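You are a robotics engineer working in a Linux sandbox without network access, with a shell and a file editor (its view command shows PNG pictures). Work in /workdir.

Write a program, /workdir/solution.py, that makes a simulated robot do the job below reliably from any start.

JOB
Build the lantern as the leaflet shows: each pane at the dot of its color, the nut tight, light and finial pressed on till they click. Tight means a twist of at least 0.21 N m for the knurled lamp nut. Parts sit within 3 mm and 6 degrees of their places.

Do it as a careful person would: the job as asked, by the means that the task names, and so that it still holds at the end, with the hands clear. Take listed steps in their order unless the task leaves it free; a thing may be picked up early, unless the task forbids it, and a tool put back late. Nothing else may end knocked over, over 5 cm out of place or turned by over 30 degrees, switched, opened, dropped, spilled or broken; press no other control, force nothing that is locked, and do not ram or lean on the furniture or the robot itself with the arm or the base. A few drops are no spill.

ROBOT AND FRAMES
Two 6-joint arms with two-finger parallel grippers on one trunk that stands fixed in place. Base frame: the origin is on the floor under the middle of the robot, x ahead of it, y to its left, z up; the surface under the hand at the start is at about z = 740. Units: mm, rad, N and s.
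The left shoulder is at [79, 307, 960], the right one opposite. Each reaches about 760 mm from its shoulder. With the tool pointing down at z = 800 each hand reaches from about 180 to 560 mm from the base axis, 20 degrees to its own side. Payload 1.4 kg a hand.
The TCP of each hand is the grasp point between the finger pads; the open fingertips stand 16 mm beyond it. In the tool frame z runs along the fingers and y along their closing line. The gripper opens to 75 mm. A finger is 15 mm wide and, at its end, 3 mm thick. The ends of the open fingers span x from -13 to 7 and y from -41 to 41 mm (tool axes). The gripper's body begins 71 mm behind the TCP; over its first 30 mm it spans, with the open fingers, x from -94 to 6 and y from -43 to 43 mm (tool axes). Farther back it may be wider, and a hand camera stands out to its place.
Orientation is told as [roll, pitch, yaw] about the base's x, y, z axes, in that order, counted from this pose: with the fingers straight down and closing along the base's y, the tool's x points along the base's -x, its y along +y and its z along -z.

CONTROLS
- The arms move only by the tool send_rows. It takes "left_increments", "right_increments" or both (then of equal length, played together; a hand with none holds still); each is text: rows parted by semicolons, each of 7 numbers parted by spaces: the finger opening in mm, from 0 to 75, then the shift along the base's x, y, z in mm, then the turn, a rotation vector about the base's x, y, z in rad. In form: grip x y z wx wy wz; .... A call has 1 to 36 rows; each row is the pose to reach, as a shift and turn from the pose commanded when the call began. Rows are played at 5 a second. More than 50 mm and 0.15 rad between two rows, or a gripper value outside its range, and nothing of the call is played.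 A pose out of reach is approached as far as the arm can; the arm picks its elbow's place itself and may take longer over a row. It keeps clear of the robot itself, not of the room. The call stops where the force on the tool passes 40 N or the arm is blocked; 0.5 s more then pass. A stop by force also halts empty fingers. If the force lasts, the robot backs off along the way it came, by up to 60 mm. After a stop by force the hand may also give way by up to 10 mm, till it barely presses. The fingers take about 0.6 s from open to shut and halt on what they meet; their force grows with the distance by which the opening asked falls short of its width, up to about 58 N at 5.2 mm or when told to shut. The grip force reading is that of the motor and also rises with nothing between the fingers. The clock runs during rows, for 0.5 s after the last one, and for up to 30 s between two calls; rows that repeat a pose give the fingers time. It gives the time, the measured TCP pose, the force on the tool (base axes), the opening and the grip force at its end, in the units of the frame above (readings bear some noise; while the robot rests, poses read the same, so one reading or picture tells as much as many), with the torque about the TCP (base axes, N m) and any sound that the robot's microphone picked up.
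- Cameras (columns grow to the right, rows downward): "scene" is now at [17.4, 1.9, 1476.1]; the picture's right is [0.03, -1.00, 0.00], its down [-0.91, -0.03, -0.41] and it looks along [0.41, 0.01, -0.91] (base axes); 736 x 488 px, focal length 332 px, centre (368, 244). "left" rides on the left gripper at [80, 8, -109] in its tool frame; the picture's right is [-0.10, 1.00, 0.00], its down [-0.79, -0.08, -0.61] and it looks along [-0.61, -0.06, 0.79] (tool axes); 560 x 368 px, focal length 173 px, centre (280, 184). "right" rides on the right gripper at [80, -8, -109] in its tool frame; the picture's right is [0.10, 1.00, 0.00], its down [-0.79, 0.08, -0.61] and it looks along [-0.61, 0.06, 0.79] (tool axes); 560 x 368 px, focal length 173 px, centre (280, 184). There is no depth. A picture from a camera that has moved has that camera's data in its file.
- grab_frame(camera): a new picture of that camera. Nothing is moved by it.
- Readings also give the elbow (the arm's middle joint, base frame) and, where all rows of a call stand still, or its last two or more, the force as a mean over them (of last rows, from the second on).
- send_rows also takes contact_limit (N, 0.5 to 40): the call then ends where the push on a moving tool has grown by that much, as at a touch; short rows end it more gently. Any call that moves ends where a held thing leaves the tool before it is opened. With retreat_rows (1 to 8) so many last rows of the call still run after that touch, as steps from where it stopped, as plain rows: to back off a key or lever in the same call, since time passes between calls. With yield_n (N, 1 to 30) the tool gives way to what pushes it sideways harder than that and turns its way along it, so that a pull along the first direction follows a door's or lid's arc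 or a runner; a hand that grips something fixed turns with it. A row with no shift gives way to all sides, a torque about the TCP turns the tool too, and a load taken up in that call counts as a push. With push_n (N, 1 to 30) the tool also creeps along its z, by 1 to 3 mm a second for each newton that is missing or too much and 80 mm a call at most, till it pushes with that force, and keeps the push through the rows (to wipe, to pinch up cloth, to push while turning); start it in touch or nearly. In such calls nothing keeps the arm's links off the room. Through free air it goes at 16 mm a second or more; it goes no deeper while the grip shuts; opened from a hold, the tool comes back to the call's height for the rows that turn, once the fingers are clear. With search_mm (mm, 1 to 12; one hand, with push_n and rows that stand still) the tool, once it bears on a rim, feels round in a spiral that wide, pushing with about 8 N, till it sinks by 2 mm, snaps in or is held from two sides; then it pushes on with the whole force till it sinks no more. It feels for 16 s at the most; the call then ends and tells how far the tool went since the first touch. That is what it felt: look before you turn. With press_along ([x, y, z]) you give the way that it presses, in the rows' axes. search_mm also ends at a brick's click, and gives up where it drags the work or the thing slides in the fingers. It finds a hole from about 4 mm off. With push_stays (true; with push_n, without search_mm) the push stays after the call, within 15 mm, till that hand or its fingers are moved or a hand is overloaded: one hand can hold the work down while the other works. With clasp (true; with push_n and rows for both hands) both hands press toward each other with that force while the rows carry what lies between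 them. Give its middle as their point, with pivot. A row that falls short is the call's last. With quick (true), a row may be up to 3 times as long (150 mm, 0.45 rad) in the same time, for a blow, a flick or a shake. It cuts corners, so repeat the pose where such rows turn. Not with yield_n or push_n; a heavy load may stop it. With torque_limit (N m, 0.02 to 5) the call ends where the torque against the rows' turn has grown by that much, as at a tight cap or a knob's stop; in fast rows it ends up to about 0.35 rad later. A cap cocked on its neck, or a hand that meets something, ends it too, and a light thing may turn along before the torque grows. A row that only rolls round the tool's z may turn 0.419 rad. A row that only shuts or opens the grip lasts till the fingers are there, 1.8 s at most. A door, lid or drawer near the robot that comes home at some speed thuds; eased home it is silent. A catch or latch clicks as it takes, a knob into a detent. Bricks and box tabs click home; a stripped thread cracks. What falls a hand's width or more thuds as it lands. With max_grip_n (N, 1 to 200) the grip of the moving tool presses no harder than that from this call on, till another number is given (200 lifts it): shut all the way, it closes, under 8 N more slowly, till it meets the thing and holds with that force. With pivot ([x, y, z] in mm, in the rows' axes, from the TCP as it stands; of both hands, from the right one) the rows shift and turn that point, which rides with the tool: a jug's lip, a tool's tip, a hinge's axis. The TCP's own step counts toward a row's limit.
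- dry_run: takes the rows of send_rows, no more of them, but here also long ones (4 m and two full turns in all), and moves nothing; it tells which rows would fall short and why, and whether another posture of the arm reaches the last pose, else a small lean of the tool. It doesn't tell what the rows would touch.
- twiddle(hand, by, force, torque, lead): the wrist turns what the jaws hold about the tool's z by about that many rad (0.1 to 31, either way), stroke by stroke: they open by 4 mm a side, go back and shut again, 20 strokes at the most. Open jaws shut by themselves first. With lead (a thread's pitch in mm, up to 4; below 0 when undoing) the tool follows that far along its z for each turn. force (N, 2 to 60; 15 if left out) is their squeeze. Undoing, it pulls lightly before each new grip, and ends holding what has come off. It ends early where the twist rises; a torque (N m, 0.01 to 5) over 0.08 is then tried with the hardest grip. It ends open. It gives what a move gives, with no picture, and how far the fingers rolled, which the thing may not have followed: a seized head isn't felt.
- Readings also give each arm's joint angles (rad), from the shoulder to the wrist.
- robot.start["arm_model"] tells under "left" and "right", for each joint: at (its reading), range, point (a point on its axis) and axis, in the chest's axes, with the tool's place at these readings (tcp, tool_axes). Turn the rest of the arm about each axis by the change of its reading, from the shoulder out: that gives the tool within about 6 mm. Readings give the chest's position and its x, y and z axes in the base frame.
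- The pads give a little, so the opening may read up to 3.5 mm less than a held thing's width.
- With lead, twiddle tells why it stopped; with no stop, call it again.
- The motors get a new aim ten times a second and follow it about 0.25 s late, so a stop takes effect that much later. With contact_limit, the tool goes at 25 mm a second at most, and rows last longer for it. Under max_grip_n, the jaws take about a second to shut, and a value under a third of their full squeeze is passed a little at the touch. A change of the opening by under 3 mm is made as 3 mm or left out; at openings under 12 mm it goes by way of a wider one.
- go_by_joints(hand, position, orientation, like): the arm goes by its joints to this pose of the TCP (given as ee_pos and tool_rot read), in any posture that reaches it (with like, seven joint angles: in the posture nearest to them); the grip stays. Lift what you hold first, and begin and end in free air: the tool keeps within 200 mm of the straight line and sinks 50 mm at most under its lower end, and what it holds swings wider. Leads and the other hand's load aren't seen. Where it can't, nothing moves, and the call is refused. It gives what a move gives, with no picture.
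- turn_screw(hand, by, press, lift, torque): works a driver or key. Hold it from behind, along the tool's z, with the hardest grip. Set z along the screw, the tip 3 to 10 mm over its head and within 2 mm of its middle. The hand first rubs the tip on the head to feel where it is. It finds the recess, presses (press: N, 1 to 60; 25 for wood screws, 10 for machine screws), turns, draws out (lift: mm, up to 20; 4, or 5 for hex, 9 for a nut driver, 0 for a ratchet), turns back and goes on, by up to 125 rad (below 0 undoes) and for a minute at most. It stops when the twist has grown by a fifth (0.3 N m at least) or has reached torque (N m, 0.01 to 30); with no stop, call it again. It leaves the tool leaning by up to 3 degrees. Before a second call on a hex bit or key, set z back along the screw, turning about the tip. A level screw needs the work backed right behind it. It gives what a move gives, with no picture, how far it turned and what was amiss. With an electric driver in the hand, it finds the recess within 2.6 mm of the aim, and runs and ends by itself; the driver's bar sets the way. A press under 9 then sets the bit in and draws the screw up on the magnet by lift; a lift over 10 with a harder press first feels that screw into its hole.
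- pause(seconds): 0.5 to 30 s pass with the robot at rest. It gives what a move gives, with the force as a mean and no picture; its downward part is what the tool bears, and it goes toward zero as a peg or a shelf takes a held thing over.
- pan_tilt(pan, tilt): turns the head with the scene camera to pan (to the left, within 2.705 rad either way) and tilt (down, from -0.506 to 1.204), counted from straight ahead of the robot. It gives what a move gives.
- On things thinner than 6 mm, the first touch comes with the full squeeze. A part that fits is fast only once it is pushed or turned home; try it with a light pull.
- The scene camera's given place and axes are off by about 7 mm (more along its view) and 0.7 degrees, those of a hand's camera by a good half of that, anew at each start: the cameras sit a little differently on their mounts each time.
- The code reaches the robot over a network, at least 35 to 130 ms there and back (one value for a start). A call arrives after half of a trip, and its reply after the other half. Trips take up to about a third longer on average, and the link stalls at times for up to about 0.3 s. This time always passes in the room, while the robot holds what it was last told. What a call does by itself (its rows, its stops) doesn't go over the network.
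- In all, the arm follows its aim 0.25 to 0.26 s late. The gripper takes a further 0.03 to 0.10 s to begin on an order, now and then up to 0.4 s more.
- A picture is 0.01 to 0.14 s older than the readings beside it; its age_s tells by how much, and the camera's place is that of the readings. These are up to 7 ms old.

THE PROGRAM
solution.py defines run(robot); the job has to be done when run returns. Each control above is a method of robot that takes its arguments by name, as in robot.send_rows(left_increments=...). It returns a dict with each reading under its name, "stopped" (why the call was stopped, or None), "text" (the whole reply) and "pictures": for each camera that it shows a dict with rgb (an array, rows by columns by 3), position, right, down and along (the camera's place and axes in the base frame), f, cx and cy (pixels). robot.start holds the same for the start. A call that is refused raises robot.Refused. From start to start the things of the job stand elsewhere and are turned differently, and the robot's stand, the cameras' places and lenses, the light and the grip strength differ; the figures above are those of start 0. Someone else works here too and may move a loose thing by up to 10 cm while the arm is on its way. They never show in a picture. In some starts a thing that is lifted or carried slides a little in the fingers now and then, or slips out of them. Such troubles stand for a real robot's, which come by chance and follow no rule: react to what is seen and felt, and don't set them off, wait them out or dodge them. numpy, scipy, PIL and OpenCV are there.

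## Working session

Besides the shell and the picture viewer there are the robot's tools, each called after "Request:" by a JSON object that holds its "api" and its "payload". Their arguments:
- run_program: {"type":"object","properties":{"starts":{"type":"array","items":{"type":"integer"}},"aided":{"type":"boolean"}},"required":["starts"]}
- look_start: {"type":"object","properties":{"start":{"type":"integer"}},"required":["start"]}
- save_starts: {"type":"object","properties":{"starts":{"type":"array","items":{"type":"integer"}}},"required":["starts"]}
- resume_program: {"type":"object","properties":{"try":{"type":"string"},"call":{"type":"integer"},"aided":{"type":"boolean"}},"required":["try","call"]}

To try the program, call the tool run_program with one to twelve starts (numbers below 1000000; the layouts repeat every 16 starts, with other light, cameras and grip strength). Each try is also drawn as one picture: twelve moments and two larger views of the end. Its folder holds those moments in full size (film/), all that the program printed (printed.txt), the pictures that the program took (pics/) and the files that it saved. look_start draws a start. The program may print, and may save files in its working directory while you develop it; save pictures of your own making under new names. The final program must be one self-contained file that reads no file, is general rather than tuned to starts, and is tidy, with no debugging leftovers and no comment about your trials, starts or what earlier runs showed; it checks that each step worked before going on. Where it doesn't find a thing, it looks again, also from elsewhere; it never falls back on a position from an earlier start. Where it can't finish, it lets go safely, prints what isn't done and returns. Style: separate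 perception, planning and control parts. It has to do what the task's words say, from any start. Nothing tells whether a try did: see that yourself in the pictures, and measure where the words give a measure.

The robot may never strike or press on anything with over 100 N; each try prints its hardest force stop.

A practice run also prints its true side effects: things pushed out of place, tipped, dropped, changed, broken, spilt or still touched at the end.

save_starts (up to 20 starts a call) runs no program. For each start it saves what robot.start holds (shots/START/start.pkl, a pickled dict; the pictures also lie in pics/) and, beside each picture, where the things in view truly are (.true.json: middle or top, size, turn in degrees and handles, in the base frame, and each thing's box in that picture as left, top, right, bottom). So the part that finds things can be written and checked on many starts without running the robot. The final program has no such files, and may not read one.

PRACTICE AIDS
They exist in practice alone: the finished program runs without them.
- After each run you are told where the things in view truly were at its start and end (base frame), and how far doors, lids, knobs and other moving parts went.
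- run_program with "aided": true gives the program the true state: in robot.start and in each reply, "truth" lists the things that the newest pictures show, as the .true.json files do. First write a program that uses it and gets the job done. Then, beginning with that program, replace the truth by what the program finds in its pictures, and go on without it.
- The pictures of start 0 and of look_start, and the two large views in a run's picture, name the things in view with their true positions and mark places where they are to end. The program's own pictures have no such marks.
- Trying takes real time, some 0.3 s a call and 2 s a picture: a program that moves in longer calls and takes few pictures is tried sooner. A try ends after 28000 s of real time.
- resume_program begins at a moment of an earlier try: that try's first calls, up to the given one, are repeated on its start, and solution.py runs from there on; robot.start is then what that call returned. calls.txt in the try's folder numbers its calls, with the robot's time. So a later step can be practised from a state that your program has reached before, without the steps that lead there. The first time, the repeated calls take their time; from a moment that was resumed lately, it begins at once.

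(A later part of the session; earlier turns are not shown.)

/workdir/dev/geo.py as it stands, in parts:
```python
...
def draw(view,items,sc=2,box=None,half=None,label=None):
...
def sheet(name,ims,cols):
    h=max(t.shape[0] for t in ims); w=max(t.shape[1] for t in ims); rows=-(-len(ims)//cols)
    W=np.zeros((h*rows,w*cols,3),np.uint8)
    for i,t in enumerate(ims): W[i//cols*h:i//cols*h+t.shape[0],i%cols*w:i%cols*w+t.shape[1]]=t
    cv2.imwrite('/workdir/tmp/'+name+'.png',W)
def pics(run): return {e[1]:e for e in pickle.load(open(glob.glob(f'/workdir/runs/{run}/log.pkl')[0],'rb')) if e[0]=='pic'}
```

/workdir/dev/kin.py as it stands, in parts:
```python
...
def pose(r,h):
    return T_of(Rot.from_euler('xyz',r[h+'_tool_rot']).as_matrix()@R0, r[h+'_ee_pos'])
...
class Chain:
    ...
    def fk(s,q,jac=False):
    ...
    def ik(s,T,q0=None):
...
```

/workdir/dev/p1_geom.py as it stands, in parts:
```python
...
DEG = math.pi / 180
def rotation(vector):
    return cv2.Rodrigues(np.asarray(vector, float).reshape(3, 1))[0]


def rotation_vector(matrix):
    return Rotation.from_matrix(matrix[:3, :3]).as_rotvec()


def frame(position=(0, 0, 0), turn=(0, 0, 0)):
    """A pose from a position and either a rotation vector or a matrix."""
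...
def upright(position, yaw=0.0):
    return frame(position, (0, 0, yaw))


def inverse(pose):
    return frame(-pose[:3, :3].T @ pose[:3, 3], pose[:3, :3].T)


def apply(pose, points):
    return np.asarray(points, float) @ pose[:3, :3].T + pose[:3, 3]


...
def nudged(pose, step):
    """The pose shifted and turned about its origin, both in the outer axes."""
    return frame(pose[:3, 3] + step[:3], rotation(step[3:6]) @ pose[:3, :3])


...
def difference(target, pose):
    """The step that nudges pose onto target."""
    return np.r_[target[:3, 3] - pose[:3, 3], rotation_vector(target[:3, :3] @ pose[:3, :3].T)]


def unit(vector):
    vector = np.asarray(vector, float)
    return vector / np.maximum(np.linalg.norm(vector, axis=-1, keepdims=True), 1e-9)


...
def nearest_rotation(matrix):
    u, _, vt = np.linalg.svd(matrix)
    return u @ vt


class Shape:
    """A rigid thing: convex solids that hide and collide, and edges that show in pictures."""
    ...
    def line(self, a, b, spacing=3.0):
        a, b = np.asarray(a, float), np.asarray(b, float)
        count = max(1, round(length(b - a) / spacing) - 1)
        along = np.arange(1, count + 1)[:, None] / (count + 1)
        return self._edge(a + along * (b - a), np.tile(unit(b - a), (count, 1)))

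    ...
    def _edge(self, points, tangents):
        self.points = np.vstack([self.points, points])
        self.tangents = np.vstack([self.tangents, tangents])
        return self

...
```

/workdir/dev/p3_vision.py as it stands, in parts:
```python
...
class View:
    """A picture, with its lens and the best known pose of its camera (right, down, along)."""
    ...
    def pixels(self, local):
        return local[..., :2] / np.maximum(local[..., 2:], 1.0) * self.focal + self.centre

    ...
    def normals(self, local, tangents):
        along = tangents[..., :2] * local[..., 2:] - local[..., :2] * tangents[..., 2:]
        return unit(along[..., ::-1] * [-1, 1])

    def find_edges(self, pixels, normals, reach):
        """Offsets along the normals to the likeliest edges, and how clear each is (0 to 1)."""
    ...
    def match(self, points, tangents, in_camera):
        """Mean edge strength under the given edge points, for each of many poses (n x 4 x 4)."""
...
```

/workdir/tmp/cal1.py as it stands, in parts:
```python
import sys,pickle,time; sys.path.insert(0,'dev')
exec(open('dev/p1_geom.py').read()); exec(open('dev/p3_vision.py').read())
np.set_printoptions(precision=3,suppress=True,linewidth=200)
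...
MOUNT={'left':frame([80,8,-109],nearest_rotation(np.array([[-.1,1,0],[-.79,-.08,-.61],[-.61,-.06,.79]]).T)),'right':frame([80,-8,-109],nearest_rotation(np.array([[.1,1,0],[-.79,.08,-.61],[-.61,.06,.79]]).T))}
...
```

```bash
cd /workdir; cat > tmp/cal3.py <<'EOF'
exec(open('tmp/cal1.py').read().split("if __name__")[0]); exec(open('dev/geo.py').read())
import kin
from scipy.optimize import least_squares
for h in('left','right'):
    M=[]
    for s in range(16):
        st=pickle.load(open(f'shots/{s}/start.pkl','rb')); M.append(inverse(kin.pose(st,h))@View(st['pictures'][h]).told)
    MOUNT[h]=frame(np.mean([m[:3,3] for m in M],0),nearest_rotation(np.mean([m[:3,:3] for m in M],0)))
    print(h,MOUNT[h][:3,3],rotation_vector(MOUNT[h]).round(5).tolist(),np.std([m[:3,3] for m in M],0))
D=pickle.load(open('tmp/cal2.pkl','rb'))
BY={5:10,1:-40,14:60,8:55}
def axes(ch,q):
    Tm=np.eye(4); ax=[];pt=[]
    for i in range(6):
        ax.append(Tm[:3,:3]@ch.ax[i]); pt.append(apply(Tm,ch.pt[i])); R=rotation(ch.ax[i]*(q[i]-ch.at[i])); Tm=Tm@frame(ch.pt[i]-R@ch.pt[i],R)
    return np.array(ax),np.array(pt)
ALL={}
for s in (5,14,8,1):
    st=pickle.load(open(f'shots/{s}/start.pkl','rb'))
    log=pickle.load(open(f'runs/004_start{s}/log.pkl','rb'))
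    for h in('left','right'):
        ch=kin.Chain(st,h); E=[e for e in D[s] if e[1]==h]; mount=MOUNT[h]
        rows=[]
        for e in E:
            q,_=ch.ik(e[3]@inverse(mount),np.array(e[2][h+'_joint angles'])[[0,1,3,4,5,6]])
            mv=[m for m in log if m[0]=='move' and m[1]<e[0] and m[2]==h]
            qr,_=ch.ik(kin.pose(mv[-1][4],h),q); qc,_=ch.ik(mv[-1][3],q); qp,_=ch.ik(mv[-2][3],q)
            T,J=ch.fk(q,True); ax,pt=axes(ch,q)
            ms=[(1,(pt[1]+pt[2])/2,1.4),(2,(pt[2]+pt[3])/2,1.0),(3,(pt[3]+pt[4])/2,0.45),(4,pt[5],0.4),(5,apply(T,[-40,0,-95]),0.7)]
            tau=np.array([sum(ax[i]@np.cross(p-pt[i],[0,0,-9.81e-3*m]) for l,p,m in ms if l>=i) for i in range(6)])
            Tm=e[4].copy(); Tm[:3,3]*=95/92
            rows.append(dict(n=e[0],q=q,dq=q-qr,dirn=np.tanh((qc-qp)/0.01),err=q-qc,tau=tau,T=Tm))
        ALL[s,h]=(ch,mount,rows,upright([415,BY[s],762]))
pickle.dump(ALL,open('tmp/cal3.pkl','wb'))
for (s,h),(ch,mount,rows,B0) in ALL.items():
    if s not in(5,14): continue
    def res(x,use):
        r=[]
        for w in rows:
            C=ch.fk(w['q']+x[:6]+x[18:24]*w['tau']*use[0]+x[24:30]*w['dirn']*use[1]+x[30:36]*np.tanh(w['tau']/0.03)*use[2]+x[36]*w['dq']*use[3])@mount@frame(x[6:9],x[9:12]); B=nudged(B0,x[12:18])
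            d=difference(w['T'],inverse(C)@B); r.append(np.r_[d[:3],d[3:]*200])
        return np.array(r)
    print(s,h,'moving',np.abs([w['dq'] for w in rows]).mean(0)*1000)
    for use in[(1,0,0,0),(1,1,0,0),(1,0,1,0),(1,0,0,1),(1,1,1,1)]:
        sd=np.r_[[.05]*6,[4]*3,[.01]*3,[20,20,20,.02,.02,.02],[.05]*6,[.01]*12,1]
        f=least_squares(lambda x:np.r_[res(x,use).ravel()/0.4,x/sd],np.zeros(len(sd)),loss='soft_l1',x_scale=sd,max_nfev=15)
        r=res(f.x,use); x=f.x
        print('  ',use,'rms',np.sqrt((r**2).mean(0)).round(2),'tilt',(x[15:17]/DEG).round(2),'flex',(x[19:24]/DEG).round(2),*[(x[a:b]/DEG).round(2) for u,(a,b) in zip(use[1:3],[(24,30),(30,36)]) if u],x[36].round(2))
EOF
python3 tmp/cal3.py
```

```text
left [  79.934    7.815 -108.535] [-0.49664, -0.54734, 1.6017] [0.48  0.193 0.45 ]
right [  80.105   -7.658 -108.647] [-0.53356, -0.48354, 1.41522] [0.666 0.575 0.188]
5 left moving [1.189 2.158 2.898 3.511 1.801 2.725]
   (1, 0, 0, 0) rms [0.79 0.64 0.72 0.39 0.48 0.37] tilt [0.05 0.87] flex [ 0.05  0.07  0.51  1.56 -0.01] 0.0
   (1, 1, 0, 0) rms [0.68 0.38 0.56 0.3  0.35 0.27] tilt [0.   0.82] flex [ 0.03  0.06  0.21  1.11 -0.04] [-0.09 -0.04  0.   -0.06 -0.07 -0.07] 0.0
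   (1, 0, 1, 0) rms [0.81 0.62 0.71 0.47 0.48 0.36] tilt [-0.28  0.41] flex [0.03 0.12 0.53 0.93 0.01] [ 0.   -0.01  0.01 -0.04  0.17  0.01] 0.0
   (1, 0, 0, 1) rms [0.82 0.51 0.62 0.27 0.44 0.29] tilt [-0.    0.84] flex [ 0.06  0.07  0.46  1.34 -0.09] -0.31
   (1, 1, 1, 1) rms [0.64 0.3  0.49 0.19 0.36 0.23] tilt [-0.07  0.74] flex [ 0.05  0.03  0.28  0.66 -0.03] [-0.09 -0.05 -0.02 -0.04 -0.04 -0.06] [ 0.    0.    0.01 -0.02  0.07 -0.04] -0.25
5 right moving [1.512 4.143 6.348 4.019 1.667 2.939]
   (1, 0, 0, 0) rms [1.03 0.77 1.02 0.69 0.51 0.45] tilt [0.11 0.19] flex [ 0.02  0.1   0.5   0.64 -0.  ] 0.0
   (1, 1, 0, 0) rms [0.73 0.7  0.99 0.68 0.42 0.46] tilt [0.06 0.15] flex [ 0.05  0.08  0.61  0.65 -0.  ] [-0.07 -0.05  0.   -0.03 -0.03 -0.04] 0.0
   (1, 0, 1, 0) rms [0.91 0.74 1.   0.64 0.5  0.45] tilt [0.11 0.23] flex [ 0.02  0.09  0.54  0.51 -0.  ] [-0.   -0.   -0.    0.02  0.01 -0.  ] 0.0
   (1, 0, 0, 1) rms [1.01 0.73 1.   0.68 0.49 0.43] tilt [0.1  0.19] flex [ 0.02  0.1   0.5   0.64 -0.  ] -0.14
   (1, 1, 1, 1) rms [0.73 0.77 0.98 1.03 0.42 0.44] tilt [0.04 0.14] flex [ 0.04  0.1   0.62  0.7  -0.  ] [-0.09 -0.06  0.01 -0.04 -0.03 -0.03] [ 0.   -0.01 -0.01  0.01  0.07 -0.  ] -0.06
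14 left moving [1.411 1.634 1.69  3.617 1.613 3.295]
   (1, 0, 0, 0) rms [0.73 0.46 0.59 0.27 0.48 0.29] tilt [0.04 0.68] flex [0.03 0.04 0.36 0.63 1.95] 0.0
   (1, 1, 0, 0) rms [0.6  0.37 0.37 0.22 0.37 0.24] tilt [0.04 0.68] flex [0.03 0.07 0.32 0.62 0.42] [-0.09 -0.02  0.01 -0.04 -0.1  -0.03] 0.0
   (1, 0, 1, 0) rms [0.66 0.46 0.58 0.24 0.43 0.29] tilt [-0.01  0.56] flex [0.04 0.   0.39 0.32 0.12] [-0.   -0.   -0.01  0.06  0.12  0.16] 0.0
   (1, 0, 0, 1) rms [0.64 0.4  0.6  0.22 0.4  0.23] tilt [0.09 0.64] flex [0.03 0.08 0.26 0.52 1.72] -0.49
   (1, 1, 1, 1) rms [0.44 0.34 0.34 0.19 0.29 0.19] tilt [0.02 0.56] flex [0.04 0.03 0.31 0.34 0.02] [-0.1  -0.02 -0.   -0.01 -0.06 -0.01] [ 0.   -0.   -0.01  0.07  0.1   0.01] -0.43
14 right moving [0.986 0.876 1.566 2.789 2.004 2.149]
   (1, 0, 0, 0) rms [0.89 0.62 0.49 0.34 0.51 0.27] tilt [0.18 1.05] flex [0.   0.04 0.3  0.9  0.97] 0.0
   (1, 1, 0, 0) rms [0.79 0.38 0.51 0.3  0.44 0.23] tilt [0.11 1.03] flex [0.01 0.15 0.09 0.69 0.57] [-0.04 -0.05 -0.   -0.06 -0.04 -0.06] 0.0
   (1, 0, 1, 0) rms [0.92 0.62 0.49 0.33 0.51 0.26] tilt [0.2  1.01] flex [-0.01  0.07  0.25  0.94  0.17] [0.   0.03 0.02 0.07 0.01 0.22] 0.0
   (1, 0, 0, 1) rms [0.84 0.53 0.51 0.33 0.47 0.22] tilt [0.07 0.98] flex [0.02 0.09 0.24 0.74 1.03] -0.45
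   (1, 1, 1, 1) rms [0.78 0.37 0.49 0.32 0.44 0.21] tilt [0.09 0.98] flex [0.02 0.1  0.17 0.79 0.14] [-0.04 -0.05 -0.   -0.02 -0.02 -0.04] [ 0.    0.02  0.    0.07 -0.02  0.18] -0.29
```

```bash
cd /workdir; python3 - <<'EOF'
exec(open('dev/p1_geom.py').read()); exec(open('dev/p3_vision.py').read()); exec(open('dev/geo.py').read())
L=pics('003_start5'); ims=[]
for n in (24,60,56,62):
    im=L[n][5]['rgb'][140:280,140:420,::-1]
    im=(255*(im/255.)**0.5).astype(np.uint8)
    im=cv2.resize(im,None,fx=3,fy=3,interpolation=cv2.INTER_CUBIC)
    for u in range(140,420,20): cv2.putText(im,str(u),((u-140)*3,10),0,0.35,(0,0,255),1); cv2.line(im,((u-140)*3+1,12),((u-140)*3+1,18),(0,0,255))
    for v in range(160,280,20): cv2.putText(im,str(v),(8,(v-140)*3+4),0,0.35,(0,0,255),1); cv2.line(im,(0,(v-140)*3+1),(6,(v-140)*3+1),(0,0,255))
    ims.append(im); print(n,L[n][4]['right_finger_gap'])
sheet('a',ims,2)
EOF
```

```text
24 75.0
60 40.0
56 0.0
62 40.0
```

View /workdir/tmp/a.png

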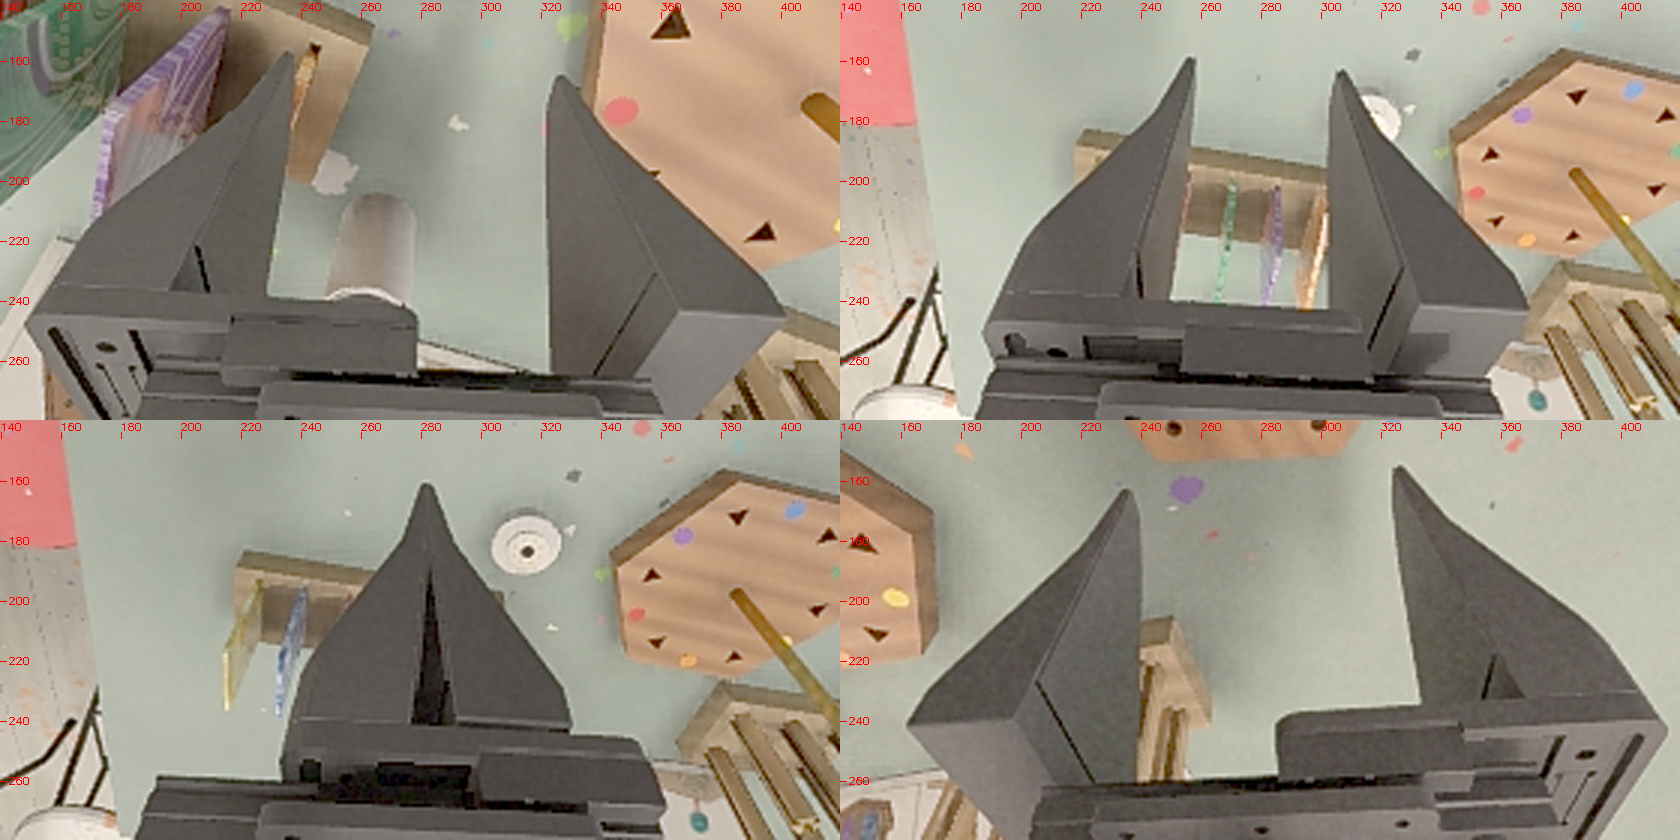

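```bash
cd /workdir; cat > tmp/fing.py <<'EOF'
exec(open('dev/p1_geom.py').read()); exec(open('dev/p3_vision.py').read()); exec(open('dev/geo.py').read())
MOUNT={'left':frame([80,7.7,-108.6],[-0.49664,-0.54734,1.6017]),'right':frame([80,-7.7,-108.6],[-0.53356,-0.48354,1.41522])}
ZO=[16,8,0,-10,-25,-40,-53]; ZI=[14,0,-15,-30]
def fingers(gap,p):
    s=Shape(); xa,xb,zt=p[:3]; yo=p[3:10]; xi=p[10:14]
    for sg in(-1,1):
        O=np.array([[xa+xb*(z-16)/70,sg*(gap/2+y),z if z<16 else zt] for y,z in zip(yo,ZO)])
        for a,b,n in zip(O,O[1:],(4,4,4,5,5,5)):
            t=(np.arange(n)[:,None]+.5)/n; s._edge(a+t*(b-a),np.tile(unit(b-a),(n,1)))
        s._edge(np.array([[xa,sg*(gap/2+y),zt] for y in(.8,1.5)]),np.tile([0,1.,0],(2,1)))
        if gap>35:
            I=np.array([[x,sg*(gap/2+max(0,-z)*0.04),z] for x,z in zip(xi,ZI)])
            for a,b in zip(I,I[1:]):
                n=6;t=(np.arange(n)[:,None]+.5)/n; s._edge(a+t*(b-a),np.tile(unit(b-a),(n,1)))
    return s
G=[]
for s in range(16):
    st=pickle.load(open(f'shots/{s}/start.pkl','rb'))
    for h in MOUNT:
        obs=[(View(st['pictures'][h]),75)]
        if s in(1,5,8,14): obs+=[(View(e[5]),75) for e in list(e for e in pics(f'004_start{s}').values() if e[2]==h)[:30:10]]
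        if s==5 and h=='right': obs+=[(View(e[5]),e[4]['right_finger_gap']) for n,e in pics('003_start5').items() if n in(56,58,60)]*4
        G.append([s,h,obs,np.zeros(6)])
p=np.array([2,0,16, 2.5,5,9,14,21,27,29, -10,-19,-32,-45.]); sd=np.array([2.5]*3+[.005]*3)
def cam(g,x): return inverse(MOUNT[g[1]]@frame(x[:3],x[3:]))
for it,reach in enumerate([5,4,3,3,2,2,1.5,1.5]):
    if it in(0,2):
      for g in G:
        sh=fingers(75,p); H=np.array([[a,b,c,0,0,0] for a in np.arange(-8,8.1,.7) for b in np.arange(-8,8.1,.7) for c in np.arange(-8,8.1,2)])
        T0=cam(g,np.zeros(6)); Ts=np.tile(T0,(len(H),1,1)); Ts[:,:3,3]-=H[:,:3]
        g[3]=H[g[2][0][0].match(sh.points,sh.tangents,Ts).argmax()]
    Hs=np.eye(len(p))/5**2; gs=np.zeros(len(p)); K=[]; al=[]
    for g in G:
        A=np.diag(1/sd**2); b=-g[3]/sd**2; Bm=np.zeros((6,len(p)))
        for v,gap in g[2]:
            sh=fingers(gap,p); T=cam(g,g[3]); loc=apply(T,sh.points); px=v.pixels(loc); n=v.normals(loc,sh.tangents@T[:3,:3].T)
            off,cl=v.find_edges(px,n,reach); w=cl/(1+(off/(0.4*reach))**2)**2/0.5**2; al.append(off)
            Jp=np.column_stack([((v.pixels(apply(cam(g,g[3]+d),sh.points))-px)*n).sum(1)/1e-4 for d in np.eye(6)*1e-4])
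            Js=np.column_stack([((v.pixels(apply(T,fingers(gap,p+d).points))-px)*n).sum(1)/1e-4 for d in np.eye(len(p))*1e-4])
            A+=Jp.T@(Jp*w[:,None]); b+=Jp.T@(w*off); Bm+=Jp.T@(Js*w[:,None]); Hs+=Js.T@(Js*w[:,None]); gs+=Js.T@(w*off)
        A=np.linalg.inv(A); Hs-=Bm.T@A@Bm; gs-=Bm.T@A@b; K.append((A,Bm,b))
    d=np.linalg.solve(Hs,gs); p=p+d
    for g,k in zip(G,K): g[3]=g[3]+k[0]@(k[2]-k[1]@d)
    print(it,np.median(np.abs(np.concatenate(al))).round(3),p.round(1))
X=np.array([g[3] for g in G]); print(X.mean(0),X.std(0))
for g in G:
    if g[0] in(5,14,8,1): print(g[0],g[1],g[3][:3].round(1),(g[3][3:]/DEG).round(2))
sheet('a',[draw(v,[(fingers(gap,p),cam(g,g[3]))],3,(140,145,420,255)) for g,(v,gap) in [(G[0],G[0][2][0]),(G[7],G[7][2][0]),(G[11],G[11][2][-1]),(G[11],G[11][2][-3])]],2)
EOF
python3 tmp/fing.py
```

```text
0 0.7 [  6.5   3.8  11.    2.1   3.8   5.4  10.2  17.7  25.   27.9 -10.7 -21.8 -33.9 -46.4]
1 0.392 [  7.6   3.1  10.8   3.8   4.4   5.6   9.2  16.5  23.6  26.6 -11.9 -22.4 -34.4 -47. ]
2 0.397 [  7.4   2.7  11.5   3.3   4.2   5.6   8.8  15.9  23.   26.2 -11.5 -22.1 -34.1 -46.6]
3 0.188 [  7.3   1.6  13.    3.1   4.2   5.5   8.4  15.2  22.2  25.4 -11.4 -21.8 -33.9 -46.4]
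4 0.158 [  7.2   1.2  13.    3.    4.2   5.5   8.2  14.9  21.7  25.2 -10.9 -21.4 -33.4 -45.9]
5 0.148 [  7.    0.8  12.8   3.    4.1   5.4   7.9  14.4  21.2  25.  -10.3 -21.  -33.  -45.3]
6 0.141 [  6.8   0.5  12.    3.2   4.    5.4   7.6  14.   20.7  24.9  -9.4 -20.4 -32.4 -44.7]
7 0.131 [  6.5   0.   11.5   3.3   4.    5.4   7.3  13.6  20.1  24.6  -8.5 -19.8 -31.8 -44.1]
[-0.594 -1.267  1.648  0.    -0.001  0.   ] [2.252 2.094 4.116 0.003 0.002 0.002]
1 left [-0.9 -0.5  5.2] [ 0.02 -0.09  0.16]
1 right [-1.2 -1.8  7.9] [-0.31 -0.   -0.13]
5 left [ 0.1  2.4 -2.9] [-0.13 -0.27 -0.04]
5 right [-1.7  0.3 -2.2] [-0.23  0.07  0.18]
8 left [1.3 3.3 1.4] [-0.13 -0.24  0.12]
8 right [ 4.9  0.5 -6.6] [-0.16  0.27 -0.13]
14 left [-0.3 -4.7  3.1] [-0.14  0.06  0.08]
14 right [ 0.1 -1.6  0.5] [ 0.1   0.05 -0.05]
```

View /workdir/tmp/a.png

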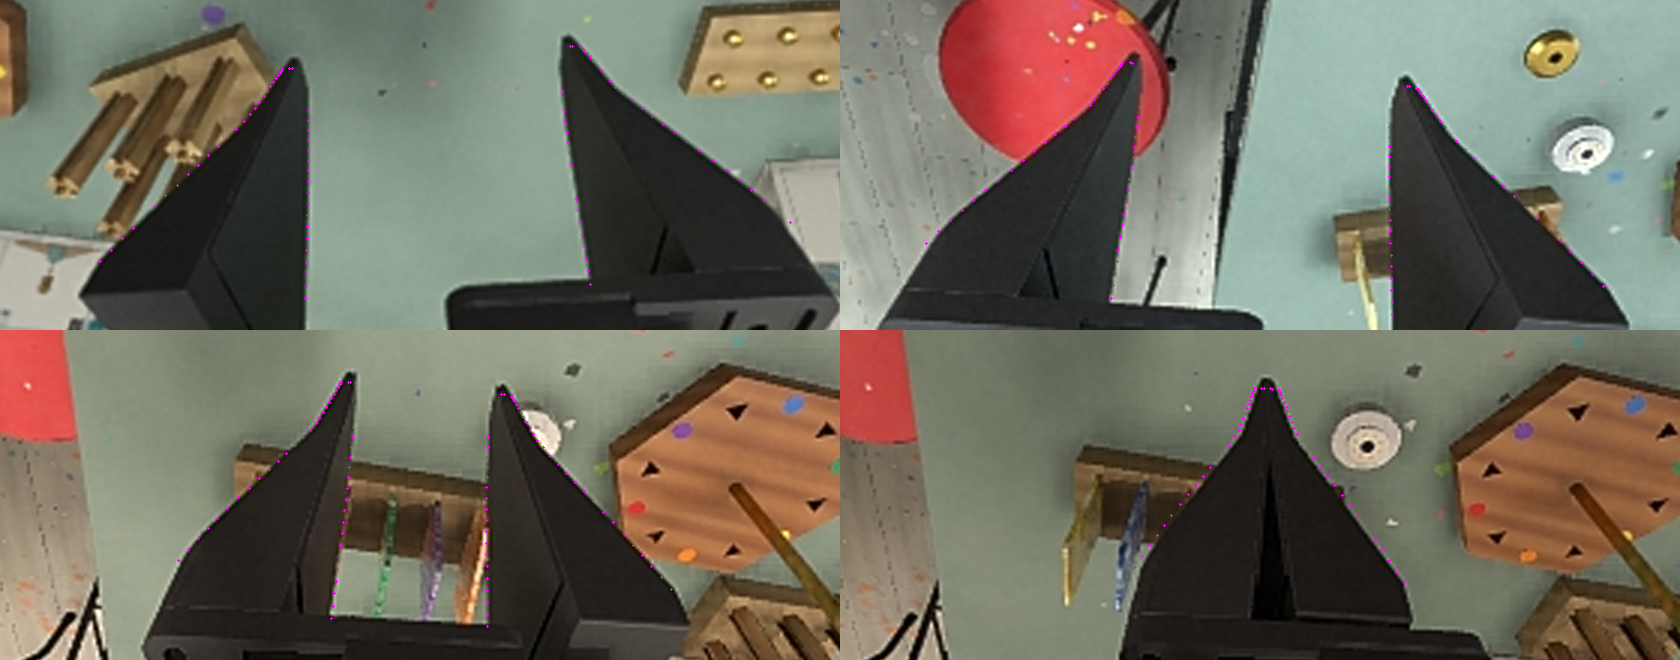

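```bash
cd /workdir; python3 - <<'EOF'
s=open('tmp/fing.py').read()
s=s.replace("z if z<16 else zt]","z]").replace("sg*(gap/2+y),zt] for y in(.8,1.5)","sg*(gap/2+y),16] for y in(.8,1.2,1.6)").replace("np.tile([0,1.,0],(2,1))","np.tile([0,1.,0],(3,1))")
s=s.replace("p=np.array([2,0,16, 2.5,5,9,14,21,27,29, -10,-19,-32,-45.])","p=np.array([4.5,0,16, 2.3,3.8,5.4,7.3,13.6,20,24.6, -8.5,-19,-31,-43.])").replace("[5,4,3,3,2,2,1.5,1.5]","[4,3,3,2,2,2,2,2,2,2,1.5,1.5,1.5,1.5,1.5,1.5]")
s=s.replace("sd=np.array([2.5]*3+[.005]*3)","sd=np.array([2.2,2.2,4]+[.004]*3)")
s=s.replace("    print(it,","    m=np.mean([g[3] for g in G],0)\n    for g in G: g[3]=g[3]-m*0.7\n    if it>12: print(it,")
open('tmp/fing.py','w').write(s)
EOF
python3 tmp/fing.py
```

```text
13 0.478 [  6.   -0.4  16.    2.2   3.6   5.    6.7  12.8  19.2  23.9  -8.8 -20.3 -32.8 -44.5]
14 0.469 [  6.   -0.2  16.    2.2   3.7   5.1   6.8  12.9  19.3  24.   -8.7 -20.2 -32.8 -44.4]
15 0.457 [  5.9  -0.1  16.    2.2   3.7   5.1   6.8  13.   19.4  24.2  -8.7 -20.2 -32.7 -44.4]
[-0.117 -0.058  0.259  0.    -0.    -0.   ] [2.292 2.213 3.957 0.002 0.002 0.002]
1 left [-0.8  0.5  4.4] [-0.09  0.01 -0.02]
1 right [ 1.9  1.4 -2.6] [-0.13 -0.02  0.3 ]
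5 left [ 0.3  3.2 -3.3] [-0.17 -0.16 -0.21]
5 right [-0.7  1.6 -5.3] [-0.28 -0.02  0.01]
8 left [ 1.   5.8 -2.3] [0.15 0.3  0.23]
8 right [ 5.4  1.7 -7.1] [-0.08  0.19 -0.11]
14 left [ 0.3 -3.6  2.6] [-0.09  0.01  0.02]
14 right [ 0.4 -0.3 -0.9] [ 0.04  0.09 -0.01]
```

View /workdir/tmp/a.png

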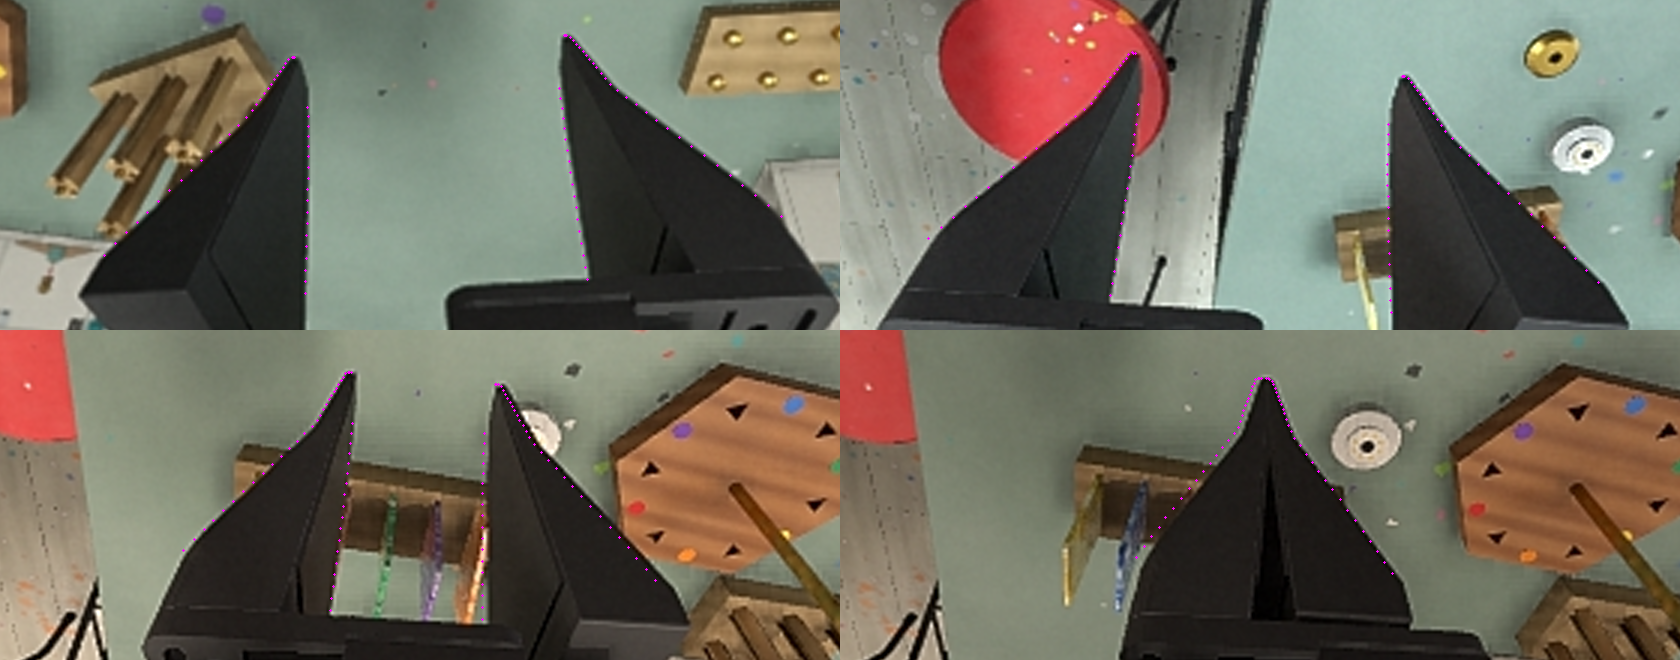

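```bash
cd /workdir; python3 - <<'EOF'
s=open('tmp/fing.py').read()
s=s.replace("def fingers(gap,p):\n    s=Shape(); xa,xb,zt=p[:3]; yo=p[3:10]; xi=p[10:14]\n    for sg in(-1,1):\n","def fingers(gap,P,h):\n    s=Shape(); m=1 if h=='left' else -1\n    for sg,p in((-m,P[:14]),(m,P[14:])):\n        xa,xb,zt=p[:3]; yo=p[3:10]; xi=p[10:14]\n")
s=s.replace("fingers(75,p)","fingers(75,p,g[1])").replace("fingers(gap,p)","fingers(gap,p,g[1])").replace("fingers(gap,p+d)","fingers(gap,p+d,g[1])")
s=s.replace("p=np.array([4.5,0,16, 2.3,3.8,5.4,7.3,13.6,20,24.6, -8.5,-19,-31,-43.])","p=np.array([5.5,0,16, 2.2,3.7,5.1,6.8,13,19.4,24.2, -8.7,-20,-32.7,-44.]*2)")
s=s.replace("    for g in G: g[3]=g[3]-m*0.7\n","").replace("if it in(0,2)","if it in(0,3,6)").replace("if it>12","if it>14").replace("print(it,","print(np.round([np.median(np.abs(a)) for a in al],2));print(it,").replace("    if it>14: ","    if it>14: ")
open('tmp/fing.py','w').write(s)
EOF
time python3 tmp/fing.py
```

```text
[0.07 0.07 0.08 0.14 0.08 0.15 0.06 0.1  0.08 0.1  0.08 0.09 0.13 0.08 0.09 0.14 0.06 0.17 0.15 0.1  0.07 0.09 0.14 0.09 0.98 0.14 0.11 0.98 0.14 0.11 0.98 0.14 0.11 0.98 0.14 0.11 0.11 0.07 0.08
 0.08 0.05 0.1  0.09 0.09 0.06 0.08 0.05 0.06 0.15 0.13 0.11 0.07 0.09 0.06 0.09 0.09 0.08 0.07 0.08 0.1  0.12 0.11 0.14 0.16 0.15 0.18 0.07 0.1 ]
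15 0.099 [  6.   -0.1  16.    2.4   3.9   5.3   7.   13.1  19.4  24.8  -7.5 -19.4 -31.9 -44.    6.    1.9  16.    2.2   3.9   5.5   7.6  14.4  21.4  25.6  -8.8 -20.2 -31.7 -43.7]
[-0.657 -0.276  1.221  0.    -0.     0.   ] [2.317 2.153 4.164 0.003 0.002 0.002]
1 left [-1.6  0.5  4.7] [-0.05  0.17  0.03]
1 right [-0.6 -0.6  7.6] [-0.24 -0.22 -0.03]
5 left [-0.3  3.6 -3.2] [-0.02 -0.1  -0.12]
5 right [-2.5  1.3 -2.5] [-0.22  0.34  0.12]
8 left [0.9 4.4 0.9] [-0.17 -0.08  0.08]
8 right [ 5.2  1.7 -7. ] [-0.08  0.16 -0.06]
14 left [-0.5 -3.6  2.8] [-0.08  0.11 -0.  ]
14 right [ 0.3 -0.6 -0.1] [ 0.03 -0.04  0.  ]
real	0m20.483s
user	0m19.872s
sys	0m0.792s
```

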